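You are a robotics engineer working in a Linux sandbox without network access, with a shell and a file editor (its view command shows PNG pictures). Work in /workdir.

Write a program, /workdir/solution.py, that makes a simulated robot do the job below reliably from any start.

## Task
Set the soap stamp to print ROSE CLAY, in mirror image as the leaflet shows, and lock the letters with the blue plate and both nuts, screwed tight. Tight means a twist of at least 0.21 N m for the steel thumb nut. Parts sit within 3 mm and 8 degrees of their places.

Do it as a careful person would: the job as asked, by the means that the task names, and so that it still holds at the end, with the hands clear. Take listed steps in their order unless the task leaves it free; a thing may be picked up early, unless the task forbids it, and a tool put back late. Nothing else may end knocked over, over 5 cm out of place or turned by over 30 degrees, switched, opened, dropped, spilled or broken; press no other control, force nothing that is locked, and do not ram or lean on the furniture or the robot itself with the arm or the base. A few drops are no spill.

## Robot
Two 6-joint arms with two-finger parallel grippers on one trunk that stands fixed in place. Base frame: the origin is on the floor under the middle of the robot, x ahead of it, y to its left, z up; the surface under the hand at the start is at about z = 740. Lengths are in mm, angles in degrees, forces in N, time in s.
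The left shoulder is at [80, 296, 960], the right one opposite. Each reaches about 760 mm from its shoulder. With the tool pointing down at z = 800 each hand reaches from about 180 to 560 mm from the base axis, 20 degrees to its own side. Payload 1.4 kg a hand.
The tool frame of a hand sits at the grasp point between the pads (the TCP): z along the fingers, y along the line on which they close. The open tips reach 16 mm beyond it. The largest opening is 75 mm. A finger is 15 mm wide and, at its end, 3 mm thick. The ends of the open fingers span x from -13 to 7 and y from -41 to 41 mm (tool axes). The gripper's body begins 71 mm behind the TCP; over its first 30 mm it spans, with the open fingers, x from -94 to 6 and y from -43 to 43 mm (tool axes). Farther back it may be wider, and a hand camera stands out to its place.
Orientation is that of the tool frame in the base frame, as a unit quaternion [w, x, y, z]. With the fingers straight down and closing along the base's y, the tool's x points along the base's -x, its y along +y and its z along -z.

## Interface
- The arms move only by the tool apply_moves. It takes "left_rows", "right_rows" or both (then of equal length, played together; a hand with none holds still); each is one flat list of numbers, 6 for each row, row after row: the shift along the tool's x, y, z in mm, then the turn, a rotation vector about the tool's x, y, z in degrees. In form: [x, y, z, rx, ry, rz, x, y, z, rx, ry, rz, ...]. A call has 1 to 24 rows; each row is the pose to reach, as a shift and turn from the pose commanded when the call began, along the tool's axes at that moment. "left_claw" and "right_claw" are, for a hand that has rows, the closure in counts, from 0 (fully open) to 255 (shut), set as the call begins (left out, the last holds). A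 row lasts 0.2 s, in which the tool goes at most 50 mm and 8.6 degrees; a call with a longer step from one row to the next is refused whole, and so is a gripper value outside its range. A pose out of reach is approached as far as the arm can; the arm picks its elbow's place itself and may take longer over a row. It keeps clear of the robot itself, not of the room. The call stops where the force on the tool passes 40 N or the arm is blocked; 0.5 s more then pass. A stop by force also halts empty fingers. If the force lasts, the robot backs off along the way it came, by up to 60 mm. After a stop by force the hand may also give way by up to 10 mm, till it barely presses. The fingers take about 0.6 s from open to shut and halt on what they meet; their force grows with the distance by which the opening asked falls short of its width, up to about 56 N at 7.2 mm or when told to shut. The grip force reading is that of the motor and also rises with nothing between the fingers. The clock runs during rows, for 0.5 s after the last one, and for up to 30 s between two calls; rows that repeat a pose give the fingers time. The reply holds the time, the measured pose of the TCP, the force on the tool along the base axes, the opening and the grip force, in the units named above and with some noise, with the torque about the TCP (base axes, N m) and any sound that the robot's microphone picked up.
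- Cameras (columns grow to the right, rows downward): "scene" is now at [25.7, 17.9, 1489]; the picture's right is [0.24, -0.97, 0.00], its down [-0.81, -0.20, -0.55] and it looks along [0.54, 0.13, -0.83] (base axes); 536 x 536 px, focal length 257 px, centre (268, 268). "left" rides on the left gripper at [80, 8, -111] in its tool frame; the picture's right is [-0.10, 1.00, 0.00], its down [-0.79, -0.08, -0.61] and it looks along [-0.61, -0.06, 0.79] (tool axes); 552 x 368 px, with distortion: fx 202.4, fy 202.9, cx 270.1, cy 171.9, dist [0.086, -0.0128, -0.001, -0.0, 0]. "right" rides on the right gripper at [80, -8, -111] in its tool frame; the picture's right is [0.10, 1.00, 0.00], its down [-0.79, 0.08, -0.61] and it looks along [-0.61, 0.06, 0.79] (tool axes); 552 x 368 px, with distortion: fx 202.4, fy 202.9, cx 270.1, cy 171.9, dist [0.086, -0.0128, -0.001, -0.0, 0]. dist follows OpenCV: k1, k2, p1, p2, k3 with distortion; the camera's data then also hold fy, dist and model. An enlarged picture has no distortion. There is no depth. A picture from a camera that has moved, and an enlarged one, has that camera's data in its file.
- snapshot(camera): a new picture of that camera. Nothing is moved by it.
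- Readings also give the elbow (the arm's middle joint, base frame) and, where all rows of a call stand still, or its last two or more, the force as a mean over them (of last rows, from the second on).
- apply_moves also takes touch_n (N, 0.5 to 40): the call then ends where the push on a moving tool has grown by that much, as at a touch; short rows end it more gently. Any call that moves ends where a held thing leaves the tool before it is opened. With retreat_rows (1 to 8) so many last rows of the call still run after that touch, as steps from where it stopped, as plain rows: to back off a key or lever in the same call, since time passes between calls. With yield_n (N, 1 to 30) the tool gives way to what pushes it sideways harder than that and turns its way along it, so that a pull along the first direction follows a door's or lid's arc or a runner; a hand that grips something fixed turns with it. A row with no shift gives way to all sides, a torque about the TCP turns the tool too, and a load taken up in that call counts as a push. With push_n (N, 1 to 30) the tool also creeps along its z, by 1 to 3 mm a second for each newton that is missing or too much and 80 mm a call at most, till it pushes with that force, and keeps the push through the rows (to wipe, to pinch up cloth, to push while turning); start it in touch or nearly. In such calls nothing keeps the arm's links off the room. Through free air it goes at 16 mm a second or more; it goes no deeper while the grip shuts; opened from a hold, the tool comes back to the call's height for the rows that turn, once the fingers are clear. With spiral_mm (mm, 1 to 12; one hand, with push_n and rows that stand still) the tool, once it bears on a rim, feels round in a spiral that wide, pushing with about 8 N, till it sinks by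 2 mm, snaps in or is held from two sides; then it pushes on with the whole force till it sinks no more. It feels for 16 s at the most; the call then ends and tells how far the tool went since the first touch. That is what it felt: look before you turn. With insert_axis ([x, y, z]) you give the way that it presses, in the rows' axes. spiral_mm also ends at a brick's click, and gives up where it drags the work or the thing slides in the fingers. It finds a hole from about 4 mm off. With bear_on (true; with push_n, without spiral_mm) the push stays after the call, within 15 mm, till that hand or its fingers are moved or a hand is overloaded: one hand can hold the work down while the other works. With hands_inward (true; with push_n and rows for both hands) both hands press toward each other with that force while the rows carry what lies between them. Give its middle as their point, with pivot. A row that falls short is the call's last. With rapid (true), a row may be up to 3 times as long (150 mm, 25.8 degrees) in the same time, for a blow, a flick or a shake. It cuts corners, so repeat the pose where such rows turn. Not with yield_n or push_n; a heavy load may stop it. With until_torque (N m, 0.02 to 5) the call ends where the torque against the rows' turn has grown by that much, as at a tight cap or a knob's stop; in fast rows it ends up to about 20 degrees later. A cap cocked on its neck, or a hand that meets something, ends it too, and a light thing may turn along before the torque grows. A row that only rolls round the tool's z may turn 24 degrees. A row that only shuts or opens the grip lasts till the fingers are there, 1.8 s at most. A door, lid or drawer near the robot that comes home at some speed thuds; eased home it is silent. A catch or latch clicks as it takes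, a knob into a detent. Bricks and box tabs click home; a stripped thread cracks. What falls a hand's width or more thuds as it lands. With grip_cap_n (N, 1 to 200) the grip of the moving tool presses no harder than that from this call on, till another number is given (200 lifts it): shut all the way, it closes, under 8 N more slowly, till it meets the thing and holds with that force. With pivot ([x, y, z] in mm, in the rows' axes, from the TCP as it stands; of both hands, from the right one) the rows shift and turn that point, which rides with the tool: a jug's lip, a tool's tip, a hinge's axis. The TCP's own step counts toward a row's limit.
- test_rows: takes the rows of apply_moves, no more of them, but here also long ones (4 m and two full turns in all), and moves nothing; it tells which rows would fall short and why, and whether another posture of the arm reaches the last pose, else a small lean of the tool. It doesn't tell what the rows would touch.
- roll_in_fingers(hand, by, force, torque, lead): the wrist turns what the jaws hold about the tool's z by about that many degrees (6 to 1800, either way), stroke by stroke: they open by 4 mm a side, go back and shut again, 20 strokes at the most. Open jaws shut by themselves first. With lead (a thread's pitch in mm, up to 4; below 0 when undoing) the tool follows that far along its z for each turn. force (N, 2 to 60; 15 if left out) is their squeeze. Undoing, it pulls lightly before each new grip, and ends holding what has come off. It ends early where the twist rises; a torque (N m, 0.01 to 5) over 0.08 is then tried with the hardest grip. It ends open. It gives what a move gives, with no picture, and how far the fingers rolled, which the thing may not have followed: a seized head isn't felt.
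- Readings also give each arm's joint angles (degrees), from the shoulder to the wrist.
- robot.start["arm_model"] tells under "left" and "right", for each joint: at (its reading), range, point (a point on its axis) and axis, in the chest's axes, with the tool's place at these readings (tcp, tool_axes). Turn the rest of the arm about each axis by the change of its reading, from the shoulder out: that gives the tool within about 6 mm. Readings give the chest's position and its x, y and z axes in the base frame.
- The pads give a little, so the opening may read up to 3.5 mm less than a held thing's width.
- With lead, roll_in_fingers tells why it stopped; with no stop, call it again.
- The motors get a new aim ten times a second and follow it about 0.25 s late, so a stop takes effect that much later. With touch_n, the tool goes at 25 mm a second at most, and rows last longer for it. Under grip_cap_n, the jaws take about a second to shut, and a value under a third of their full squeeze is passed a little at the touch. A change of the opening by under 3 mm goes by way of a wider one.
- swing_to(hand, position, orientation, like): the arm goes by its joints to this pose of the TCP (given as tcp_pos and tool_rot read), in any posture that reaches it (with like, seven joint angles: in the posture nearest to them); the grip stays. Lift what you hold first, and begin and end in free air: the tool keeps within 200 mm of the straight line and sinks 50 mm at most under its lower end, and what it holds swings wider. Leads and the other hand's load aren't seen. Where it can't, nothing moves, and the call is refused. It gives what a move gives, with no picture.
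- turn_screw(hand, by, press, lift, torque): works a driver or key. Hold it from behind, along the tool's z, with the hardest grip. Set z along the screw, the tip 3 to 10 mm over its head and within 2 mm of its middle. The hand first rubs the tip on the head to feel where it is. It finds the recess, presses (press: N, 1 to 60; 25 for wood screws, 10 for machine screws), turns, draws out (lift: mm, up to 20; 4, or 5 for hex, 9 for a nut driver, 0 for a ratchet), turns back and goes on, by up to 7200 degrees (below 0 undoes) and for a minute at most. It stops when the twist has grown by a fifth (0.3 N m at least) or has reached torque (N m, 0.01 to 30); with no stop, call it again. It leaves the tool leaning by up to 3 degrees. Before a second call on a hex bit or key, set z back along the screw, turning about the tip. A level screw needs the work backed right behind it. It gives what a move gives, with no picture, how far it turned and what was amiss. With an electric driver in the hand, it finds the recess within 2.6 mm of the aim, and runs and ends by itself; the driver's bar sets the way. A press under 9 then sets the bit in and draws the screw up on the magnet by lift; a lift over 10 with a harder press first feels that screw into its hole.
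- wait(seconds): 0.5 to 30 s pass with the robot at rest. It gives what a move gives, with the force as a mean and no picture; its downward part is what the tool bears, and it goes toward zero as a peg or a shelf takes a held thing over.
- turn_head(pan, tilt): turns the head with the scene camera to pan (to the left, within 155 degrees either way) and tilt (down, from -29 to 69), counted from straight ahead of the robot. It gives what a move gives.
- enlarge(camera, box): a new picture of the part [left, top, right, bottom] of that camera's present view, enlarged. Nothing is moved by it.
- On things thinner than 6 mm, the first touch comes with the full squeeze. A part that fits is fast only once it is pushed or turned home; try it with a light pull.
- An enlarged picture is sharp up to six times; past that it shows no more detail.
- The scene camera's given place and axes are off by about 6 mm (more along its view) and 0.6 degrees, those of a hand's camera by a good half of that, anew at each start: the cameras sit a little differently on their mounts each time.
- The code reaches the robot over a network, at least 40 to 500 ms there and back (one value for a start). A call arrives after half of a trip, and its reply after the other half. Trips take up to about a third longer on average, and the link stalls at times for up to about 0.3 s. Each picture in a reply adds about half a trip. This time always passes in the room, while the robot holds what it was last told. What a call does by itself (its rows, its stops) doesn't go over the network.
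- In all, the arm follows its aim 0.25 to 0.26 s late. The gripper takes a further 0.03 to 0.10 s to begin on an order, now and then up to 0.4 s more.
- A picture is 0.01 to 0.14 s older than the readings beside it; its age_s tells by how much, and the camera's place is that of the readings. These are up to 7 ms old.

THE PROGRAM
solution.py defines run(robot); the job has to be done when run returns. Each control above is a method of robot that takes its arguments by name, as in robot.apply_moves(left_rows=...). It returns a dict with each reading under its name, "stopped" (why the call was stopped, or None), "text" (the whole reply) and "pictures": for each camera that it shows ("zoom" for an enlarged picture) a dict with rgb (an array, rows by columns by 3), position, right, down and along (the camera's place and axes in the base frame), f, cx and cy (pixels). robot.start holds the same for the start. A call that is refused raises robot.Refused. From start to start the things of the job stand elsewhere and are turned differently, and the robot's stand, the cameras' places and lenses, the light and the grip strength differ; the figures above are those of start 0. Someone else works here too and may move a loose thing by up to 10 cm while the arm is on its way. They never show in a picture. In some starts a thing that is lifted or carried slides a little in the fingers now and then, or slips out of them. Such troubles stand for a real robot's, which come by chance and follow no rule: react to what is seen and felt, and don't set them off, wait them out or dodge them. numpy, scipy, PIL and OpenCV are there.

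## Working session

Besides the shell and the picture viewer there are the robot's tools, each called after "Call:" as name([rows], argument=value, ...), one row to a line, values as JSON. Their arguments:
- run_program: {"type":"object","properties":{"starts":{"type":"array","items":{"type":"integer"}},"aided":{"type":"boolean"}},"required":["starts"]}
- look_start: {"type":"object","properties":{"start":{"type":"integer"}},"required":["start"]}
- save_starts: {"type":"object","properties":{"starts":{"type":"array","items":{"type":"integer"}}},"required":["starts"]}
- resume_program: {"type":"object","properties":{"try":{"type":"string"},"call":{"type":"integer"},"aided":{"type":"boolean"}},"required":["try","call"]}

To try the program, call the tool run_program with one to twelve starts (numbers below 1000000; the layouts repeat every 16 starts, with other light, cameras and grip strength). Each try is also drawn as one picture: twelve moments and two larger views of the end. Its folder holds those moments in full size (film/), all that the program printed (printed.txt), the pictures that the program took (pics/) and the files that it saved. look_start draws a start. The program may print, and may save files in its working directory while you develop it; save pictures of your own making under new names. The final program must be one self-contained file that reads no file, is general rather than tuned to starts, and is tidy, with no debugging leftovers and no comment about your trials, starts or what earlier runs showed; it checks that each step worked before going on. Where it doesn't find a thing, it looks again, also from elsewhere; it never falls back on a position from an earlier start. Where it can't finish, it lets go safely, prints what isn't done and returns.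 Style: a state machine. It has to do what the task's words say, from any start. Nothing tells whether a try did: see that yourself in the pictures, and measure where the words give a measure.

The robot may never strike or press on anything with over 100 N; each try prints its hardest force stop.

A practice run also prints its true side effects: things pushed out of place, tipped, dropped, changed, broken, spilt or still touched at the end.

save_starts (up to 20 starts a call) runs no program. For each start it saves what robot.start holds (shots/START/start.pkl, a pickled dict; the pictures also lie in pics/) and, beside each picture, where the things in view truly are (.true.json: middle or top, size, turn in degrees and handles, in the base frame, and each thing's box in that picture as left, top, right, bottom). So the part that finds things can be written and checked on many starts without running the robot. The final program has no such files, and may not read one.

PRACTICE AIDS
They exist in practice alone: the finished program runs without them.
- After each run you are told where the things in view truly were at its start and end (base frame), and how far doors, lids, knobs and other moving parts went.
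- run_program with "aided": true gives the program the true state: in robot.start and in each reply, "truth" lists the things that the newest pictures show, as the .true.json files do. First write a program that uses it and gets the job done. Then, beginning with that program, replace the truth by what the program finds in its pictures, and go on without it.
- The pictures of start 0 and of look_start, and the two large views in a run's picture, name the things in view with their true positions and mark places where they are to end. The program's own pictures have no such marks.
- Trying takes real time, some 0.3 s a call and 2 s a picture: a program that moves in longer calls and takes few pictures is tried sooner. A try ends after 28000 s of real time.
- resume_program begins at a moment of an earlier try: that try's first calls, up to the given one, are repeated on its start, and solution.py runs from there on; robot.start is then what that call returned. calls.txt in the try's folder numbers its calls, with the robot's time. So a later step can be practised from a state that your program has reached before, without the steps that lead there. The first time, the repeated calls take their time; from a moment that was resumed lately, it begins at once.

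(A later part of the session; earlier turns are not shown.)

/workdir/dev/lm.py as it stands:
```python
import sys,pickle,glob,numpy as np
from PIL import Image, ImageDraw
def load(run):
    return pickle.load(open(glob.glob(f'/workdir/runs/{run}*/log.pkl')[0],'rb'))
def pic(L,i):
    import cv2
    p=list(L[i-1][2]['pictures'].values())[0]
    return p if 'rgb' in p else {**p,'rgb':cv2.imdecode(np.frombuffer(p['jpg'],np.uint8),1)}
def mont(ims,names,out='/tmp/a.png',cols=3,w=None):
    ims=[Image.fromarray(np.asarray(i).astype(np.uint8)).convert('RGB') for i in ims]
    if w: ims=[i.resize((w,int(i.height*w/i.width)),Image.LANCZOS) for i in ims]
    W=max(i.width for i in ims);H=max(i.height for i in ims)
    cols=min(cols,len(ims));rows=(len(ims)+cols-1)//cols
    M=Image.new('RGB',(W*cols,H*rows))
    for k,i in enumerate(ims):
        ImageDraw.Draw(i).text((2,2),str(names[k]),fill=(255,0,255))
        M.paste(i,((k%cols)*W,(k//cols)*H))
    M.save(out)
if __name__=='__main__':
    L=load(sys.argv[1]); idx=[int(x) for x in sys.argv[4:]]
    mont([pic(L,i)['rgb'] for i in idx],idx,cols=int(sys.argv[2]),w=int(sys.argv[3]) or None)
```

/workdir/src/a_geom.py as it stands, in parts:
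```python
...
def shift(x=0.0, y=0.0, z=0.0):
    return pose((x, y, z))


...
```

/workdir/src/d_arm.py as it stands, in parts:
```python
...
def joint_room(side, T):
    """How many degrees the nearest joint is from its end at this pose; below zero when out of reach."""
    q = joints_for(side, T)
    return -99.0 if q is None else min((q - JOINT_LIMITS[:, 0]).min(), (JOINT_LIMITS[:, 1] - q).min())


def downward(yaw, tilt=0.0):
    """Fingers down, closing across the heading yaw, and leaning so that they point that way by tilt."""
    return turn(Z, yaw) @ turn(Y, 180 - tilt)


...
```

```bash
cd /workdir; for r in 002_start0 003_start0 004_start1 005_start1 006_start1 007_start4 009_start1; do echo "== $r $(grep -v '^$' runs/$r/printed.txt | wc -l)"; done;  grep -v '^$' runs/007_start4/printed.txt | tail -22 | cut -c1-260; ls runs/007_start4
```

```text
== 002_start0 47
== 003_start0 58
== 004_start1 22
== 005_start1 28
== 006_start1 41
== 007_start4 31
== 009_start1 52
22 move 11.9 pos [578.5 336.1 826.9] err [0.1 0.8 2.2] [-0.15  0.05 -0.18] F [-5.9, 0.1, -1.0] T [-0.04, -0.03, 0.0] open 74.9 0.0 None
letter r block -25
25 move 14.4 pos [365.7 285.9 823.4] err [-1.7  1.4 -1.6] [0.29 0.07 0.04] F [4.0, 1.1, -1.4] T [0.01, -0.01, -0.03] open 74.9 0.1 None
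letter o block -15
28 move 16.2 pos [390.  212.8 825.7] err [-3.6 -0.2 -1.8] [-0.04  0.74 -0.01] F [-3.9, 1.3, -0.6] T [-0.01, -0.04, -0.06] open 74.9 0.1 None
steel thumb nut -5
31 move 18.0 pos [437.7 160.4 824.9] err [-3.3 -0.2  2.5] [-0.13  0.02  0.07] F [-6.2, 2.8, 0.8] T [-0.05, 0.0, -0.04] open 74.9 0.1 None
letter l block 15
34 move 19.7 pos [523.5 145.4 824.9] err [-2.7 -0.1  0.2] [0.14 0.33 0.01] F [5.7, -1.2, -0.4] T [0.02, 0.04, -0.07] open 74.9 0.1 None
letter s block 25
37 move 21.3 pos [576.8 128.6 822.6] err [-0.6  1.3  2.3] [-0.09  0.12  0.03] F [-14.1, 4.4, 0.0] T [-0.04, -0.08, 0.09] open 74.9 0.0 None
letter a block 5
40 move 23.5 pos [466.9 107.5 826.1] err [-0.2  1.4 -1.3] [0.18 0.16 0.08] F [9.7, -5.2, -0.5] T [-0.01, 0.07, -0.07] open 74.9 0.1 None
steel thumb nut 5
43 move 25.2 pos [455.3  18.2 824.1] err [0.5 1.8 2.7] [-0.3  -0.19  0.16] F [-12.3, 7.9, -0.2] T [0.02, -0.11, 0.08] open 74.9 0.1 None
skip letter y block
46 swing 27.4 pos [250.5 481.5 959.1] err [ 0.5  1.5 -0.9] [0.11 0.   0.  ] F [3.6, 1.3, 0.5] T [0.04, 0.04, -0.01] open 74.9 0.0 None
keeper plate -5
47 swing 29.0 pos [ 478.8 -151.5  851.3] err [0.7 4.3 0.4] [ 0.43 -0.52  0.43] F [6.4, 2.4, 0.5] T [0.08, 0.0, -0.05] open 74.9 0.0 None
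50 move 32.0 pos [ 487.8 -160.1  812.3] err [-0.2  0.9 -2.7] [0.1  0.21 0.42] F [7.5, 2.6, -1.1] T [-0.04, 0.03, 0.03] open 74.9 0.0 None
52 move 36.5 pos [ 487.8 -162.   812.8] err [-0.2 -1.  -2.2] [-0.15  0.49 -0.42] F [5.0, 1.5, -1.3] T [-0.01, 0.05, -0.04] open 74.9 0.0 None
                                                                                                                                                                                                                                                                    
calls.txt
film
film.png
log.pkl
pics
printed.txt
solution.py
```

```bash
cd /workdir; grep -n -i 'drag\|stud' runs/00[3569]*/solution.py runs/01[01]*/solution.py | grep -v STUD_ | cut -c1-170 | head; grep -v '^$' runs/006_start1/printed.txt | tail -14 | cut -c1-200;  grep -v '^$' runs/005_start1/printed.txt | tail -12 | cut -c1-200
```

```text
  File "solution.py", line 81, in exp
    b.swing('left',P,R)
    ~~~~~~~^^^^^^^^^^^^
  File "solution.py", line 21, in swing
    s.call('swing_to',hand=h,position=[float(x) for x in p],orientation=R2q(R)); s.cmd[h]=(np.array(p,float),R); s.rep(h,'swing')
    ~~~~~~^^^^^^^^^^^^^^^^^^^^^^^^^^^^^^^^^^^^^^^^^^^^^^^^^^^^^^^^^^^^^^^^^^^^^
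  File "solution.py", line 14, in call
    r=getattr(s.robot,name)(**k); LOG.append((name,k,r))
           ~~~~~~~~~~~~^^
Refused: it found no way there; nothing moved
    ~~~~~~~^^^^^^^^^^^^^^^^^^^^^^^^^^^^^^^^^^^
  File "solution.py", line 21, in swing
    s.call('swing_to',hand=h,position=[float(x) for x in p],orientation=R2q(R)); s.cmd[h]=(np.array(p,float),R); s.rep(h,'swing')
    ~~~~~~^^^^^^^^^^^^^^^^^^^^^^^^^^^^^^^^^^^^^^^^^^^^^^^^^^^^^^^^^^^^^^^^^^^^^
  File "solution.py", line 14, in call
    r=getattr(s.robot,name)(**k); LOG.append((name,k,r))
           ~~~~~~~~~~~~^^
Refused: it found no way there; nothing moved
```

```bash
cd /workdir; grep -v '^$' runs/004_start1/printed.txt | cut -c1-200; sed -n '/^def exp/,$p' runs/004_start1/solution.py | cut -c1-200 | head -40
```

```text
1 swing 1.6 pos [ 252.  -483.3  959.3] err [ 2.  -3.3 -0.7] [-1.03 -0.34  0.  ] F [6.5, -2.9, 2.1] T [-0.11, -0.05, -0.09] open 75.1 0.1 None
2 swing 3.2 pos [251.4 482.8 959.5] err [ 1.4  2.8 -0.5] [0.46 0.   0.23] F [3.0, 0.7, -0.1] T [0.09, -0.01, 0.01] open 75.1 0.1 None
5 swing 5.1 pos [359.8 147.4 860.8] err [-0.2 -1.6  0.8] [-0.57  0.01 -0.14] F [-5.4, 2.8, -0.1] T [-0.06, -0.06, -0.05] open 75.1 0.1 None
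6 move 6.5 pos [360.6 147.7 830.1] err [ 0.6 -1.3  0.1] [-0.48  0.08 -0.14] F [0.03, 0.19, 1.27] T [-0.05, 0.04, 0.02] open 75.1 0.1 None
9 move 8.1 pos [358.2 149.5 801.3] err [-1.8  0.5  1.3] [-0.55  0.17 -0.14] F [1.21, -0.94, 0.54] T [-0.05, 0.03, 0.04] open 75.1 0.1 None
12 move 12.0 pos [359.6 149.2 830.4] err [-0.4  0.2  0.4] [-0.13 -0.1   0.17] F [-1.42, 1.24, -0.86] T [0.02, -0.03, 0.03] open 75.1 0.1 None
15 move 13.6 pos [359.8 148.9 801. ] err [-0.2 -0.1  1. ] [-0.15 -0.21  0.17] F [-0.73, 0.98, 1.21] T [-0.01, 0.02, 0.01] open 75.1 0.0 None
18 move 17.4 pos [359.7 150.4 829. ] err [-0.3  1.4 -1. ] [0.21 0.29 0.5 ] F [2.88, -1.18, -1.12] T [-0.04, -0.04, 0.02] open 75.1 0.1 None
21 move 19.1 pos [358.7 149.8 801.8] err [-1.3  0.8  1.8] [-0.03 -0.16  0.02] F [0.5, 0.29, 1.21] T [0.04, -0.01, 0.03] open 75.1 0.1 None
24 move 20.4 pos [359.7 150.1 801.5] err [-1.3  1.1  1.5] [ 0.07 -0.09  0.02] F [-1.2, 1.0, 1.5] T [-0.01, 0.0, 0.02] open 75.1 0.0 None
26 move 21.5 pos [359.6 149.8 801.6] err [-2.4  0.8  1.6] [ 0.07 -0.09  0.02] F [-1.4, 0.7, 0.6] T [-0.01, -0.02, 0.03] open 75.1 0.0 None
28 move 22.6 pos [361.5 148.8 801. ] err [-1.5 -0.2  1. ] [-0.03 -0.16  0.02] F [-1.8, 1.3, 0.3] T [0.01, 0.02, -0.01] open 75.1 0.1 None
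30 move 23.7 pos [361.5 148.8 801. ] err [-0.5 -0.2  1. ] [-0.03 -0.16  0.02] F [-1.6, 0.5, 0.0] T [-0.04, 0.03, 0.02] open 75.1 0.0 None
32 move 24.8 pos [361.2 148.4 800.9] err [ 0.2 -0.6  0.9] [-0.03 -0.16  0.02] F [0.1, -0.8, 0.5] T [0.01, 0.03, -0.04] open 75.1 0.0 None
34 move 25.9 pos [360.2 148.7 800.7] err [ 0.2 -0.3  0.7] [ 0.09  0.07 -0.07] F [0.7, -0.9, -0.9] T [-0.01, 0.01, -0.02] open 75.1 0.1 None
36 move 27.1 pos [359.6 149.7 799.7] err [-0.4 -0.3 -0.3] [0.19 0.13 0.02] F [-0.5, 1.1, 1.3] T [0.03, 0.0, 0.01] open 75.1 0.0 None
38 move 28.2 pos [360.  150.2 799.6] err [ 0.  -0.8 -0.4] [ 0.19  0.13 -0.07] F [-0.3, -1.0, 0.3] T [-0.01, 0.03, 0.03] open 75.1 0.0 None
40 move 29.3 pos [359.3 151.  798.9] err [-0.7 -1.  -1.1] [0.21 0.29 0.02] F [0.4, -0.5, -0.4] T [0.01, 0.01, 0.01] open 75.1 0.0 None
42 move 30.4 pos [359.3 151.  798.9] err [-0.7  0.  -1.1] [0.21 0.29 0.02] F [1.1, -0.1, -1.3] T [-0.01, 0.0, 0.01] open 75.1 0.1 None
44 move 31.5 pos [358.9 150.5 798.9] err [-1.1  0.5 -1.1] [ 0.21  0.29 -0.14] F [0.0, -0.5, -0.4] T [-0.02, -0.01, 0.0] open 75.1 0.0 None
46 move 32.6 pos [359.2 149.6 799.4] err [-0.8  0.6 -0.6] [ 0.19  0.13 -0.14] F [-0.5, 1.2, -0.4] T [-0.03, -0.01, 0.0] open 75.1 0.0 None
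........................................................................................................................................................................................................
```

```bash
cd /workdir; grep -v '^$' runs/009_start1/printed.txt | tail -16 | cut -c1-200; grep -v '^$' runs/010_start1/printed.txt | tail -12 | cut -c1-200; sed -n '/^def exp/,$p' runs/009_start1/solution.py | cut -c1-200 | tail -30
```

```text
19 clock: 24.6
left_tcp_pos: [353.6, 134.4, 777.0]
left_tool_rot: [0.087, -0.579, 0.806, 0.09]
left_ft_force: [0.8, -0.3, -13.1]
left_mean force: [1.06, -0.44, -13.63]
left_wrist_torque: [-0.05, 0.03, -0.04]
left_opening: 3.8
left_grip_force: 57.9
left_
20 see holder 0.33 117 [-4.33 -3.21  4.31  0.41  0.95  2.86]
21   26.8s l n10 {} [315.8  75.1 782.1] err [ 21.4  53.1 -15.6] [ 7.6 -2.   0.9] F [ 4.9  5.8 -9.2] op 3.8  {'left hand out of reach, approached as far as the arm can': 'row 7 (row 7: joint 6 at its e
22 {'name': 'stamp holder', 'centre': [326.0, 96.0, 759.0], 'size': [184.0, 76.0, 37.0], 'yaw': 162.0, 'tilt': 0, 'foot_top_z': [740.0, 777.0]}
23   29.4s l n9 {} [316.6  73.8 780.9] err [22.2 51.8  8.2] [ 7.4 -2.2  1. ] F [4.7 6.6 5.2] op 3.8  
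24   30.7s l n3 {'left_claw': 207} [314.7  70.5 780.4] err [20.3 48.5  7.7] [ 6.6 -1.7  0.9] F [3.  6.4 4.6] op 14.5  
25   31.9s l n3 {} [306.8  37.4 854.1] err [12.4 15.4  1.4] [-0.  -0.6 -0.4] F [ 1.3 -0.4  0.5] op 13.9  
26 {'name': 'stamp holder', 'centre': [326.0, 96.0, 759.0], 'size': [184.0, 76.0, 37.0], 'yaw': 162.0, 'tilt': 0, 'foot_top_z': [740.0, 777.0]}
65    innovation [ 0.27  0.16 -0.45 -0.01 -0.09 -0.02]
65 both 0.48 0.7 G [-0.03  0.07  0.05 -0.04  0.11 -0.02]
65 block in pocket [ -1.32   0.22 -14.37   0.55  -5.58  -0.13]
66   138.2s l n3 {'left_claw': 187} [340.7 173.3 779.9] err [ 0.3  0.1 -0.1] [0. 0. 0.] F [-0.2  0.2  0.8] op 20.0  
67    innovation [-0.33  0.41 -0.15 -0.36 -0.22  0.19]
67 both 0.57 0.71 G [ 0.1   0.15  1.74  0.47 -0.13 -0.15]
67 block in pocket [ -1.16   0.19 -12.52   1.33  -5.46  -0.07]
68   139.4s l n2 {} [339.  174.4 808. ] err [-1.7  1.1 -1.8] [ 0.2  0.2 -0.1] F [ 0.1 -0.2 -1. ] op 20.0  
69 see holder 0.91 150 [ 0.23  0.03 -0.53  0.02 -0.59 -0.25]
69    innovation [-0.55  0.06  0.25 -0.16 -0.56  0.25]
69    error [ 0.63 -0.74 -1.88 -0.43 -1.73  0.62]
70 {'name': 'letter c block', 'centre': [338.0, 174.0, 766.0], 'size': [14.0, 18.0, 31.0], 'yaw': 162.0, 'tilt': 0, 'foot_top_z': [751.0, 782.0]}
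def exp(link,L,R):
    R.travel(shift(250,-480,960)@downward(0),950)
    L.find_fingers()
    H=trT(link,'stamp holder'); y=yaw_of(H)
    # touch the holder's top with shut fingers
    T=H@shift(-50,0,HOLDER_TOP+16)@downward(180)
    L.travel(shift(z=25)@T,850,opening=0); see(L,'holder',H)
    L.move(shift(z=8)@T); see(L,'holder',H,wide=8)
    r=L.move(shift(z=-8)@T,step=1.5,touch_n=4); print(r['text'][-500:]); see(L,'holder',H,wide=8); say('tool in holder',(inv(H)@L.tool)[:3,3])
    L.move(shift(z=25)@T,rest=3); L.move(shift(z=25)@T,rest=3)
    # pinch the webs of one row and lift
    T=H@shift(0,17,HOLDER_TOP+16-7)@downward(-90,15)@shift(x=1)
    L.travel(shift(z=20)@T,820,opening=14); see(L,'holder',H,wide=8)
    L.move(shift(z=11)@T,rest=2); see(L,'holder',H,wide=8); say('off',twist(inv(T)@L.tool))
    L.move(T,step=3,touch_n=10); L.grip(0); see(L,'holder',H,wide=8,learn=False)
    L.move(shift(z=25)@T,step=8,rest=5); say(tr(link,'stamp holder')); link('wait',seconds=1); say(link.readings['text'][:250])
    see(L,'holder',shift(z=22)@H,learn=False,wide=10)
    T2=shift(-60,-110,0)@T
    L.move(shift(z=25)@T2,step=20,rest=3); link('snapshot',camera='scene'); say(tr(link,'stamp holder'))
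    L.move(T2,step=5,rest=3); L.grip(14); L.move(shift(z=80)@T2)
    link('snapshot',camera='scene'); say(tr(link,'stamp holder'))
```

```bash
cd /workdir; cat > /tmp/r.py <<'E'
import sys; sys.path.insert(0,'dev')
from h import *
for z in (765,800,815,830,850,870):
    row=[]
    for tilt in (0,10,15,20,30,40,50):
        cell=[]
        for hd in (0,60,90,110):
            ok=[r for r in range(100,760,2) if joint_room(1,shift(60+r,300,z)@downward(hd,tilt))>1]
            cell.append(f'{ok[-1]}' if ok else '-')
        ok=[r for r in range(100,760,2) if joint_room(1,shift(60+r,300,z)@downward(0,tilt))>1]
        row.append(f't{tilt}:({ok[0]})'+'/'.join(cell))
    print(z,' '.join(row))
E
python3 /tmp/r.py
```

```text
765 t0:(100)486/508/528/544 t10:(100)528/530/530/530 t15:(116)550/540/530/524 t20:(138)572/550/530/516 t30:(186)614/570/526/- t40:(230)654/588/518/- t50:(266)688/604/506/-
800 t0:(100)482/504/524/540 t10:(100)524/526/526/526 t15:(100)546/536/526/518 t20:(100)568/546/524/510 t30:(158)610/566/520/- t40:(214)650/584/514/- t50:(262)688/602/502/-
815 t0:(100)480/500/522/538 t10:(100)522/522/524/524 t15:(100)542/532/522/516 t20:(100)564/544/522/506 t30:(130)608/564/518/- t40:(200)650/582/512/- t50:(256)686/600/496/-
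830 t0:(100)476/498/518/534 t10:(100)518/520/520/520 t15:(100)540/530/520/510 t20:(100)562/540/518/500 t30:(100)604/560/516/- t40:(176)646/580/508/- t50:(244)686/598/492/-
850 t0:(100)472/492/514/530 t10:(100)514/514/514/514 t15:(100)534/524/514/502 t20:(100)556/536/514/490 t30:(100)600/556/510/- t40:(114)644/576/500/- t50:(220)682/596/482/-
870 t0:(100)466/486/508/524 t10:(100)508/508/508/504 t15:(100)528/518/508/492 t20:(100)550/530/506/478 t30:(100)596/550/500/- t40:(106)638/570/490/- t50:(150)680/590/470/-
```

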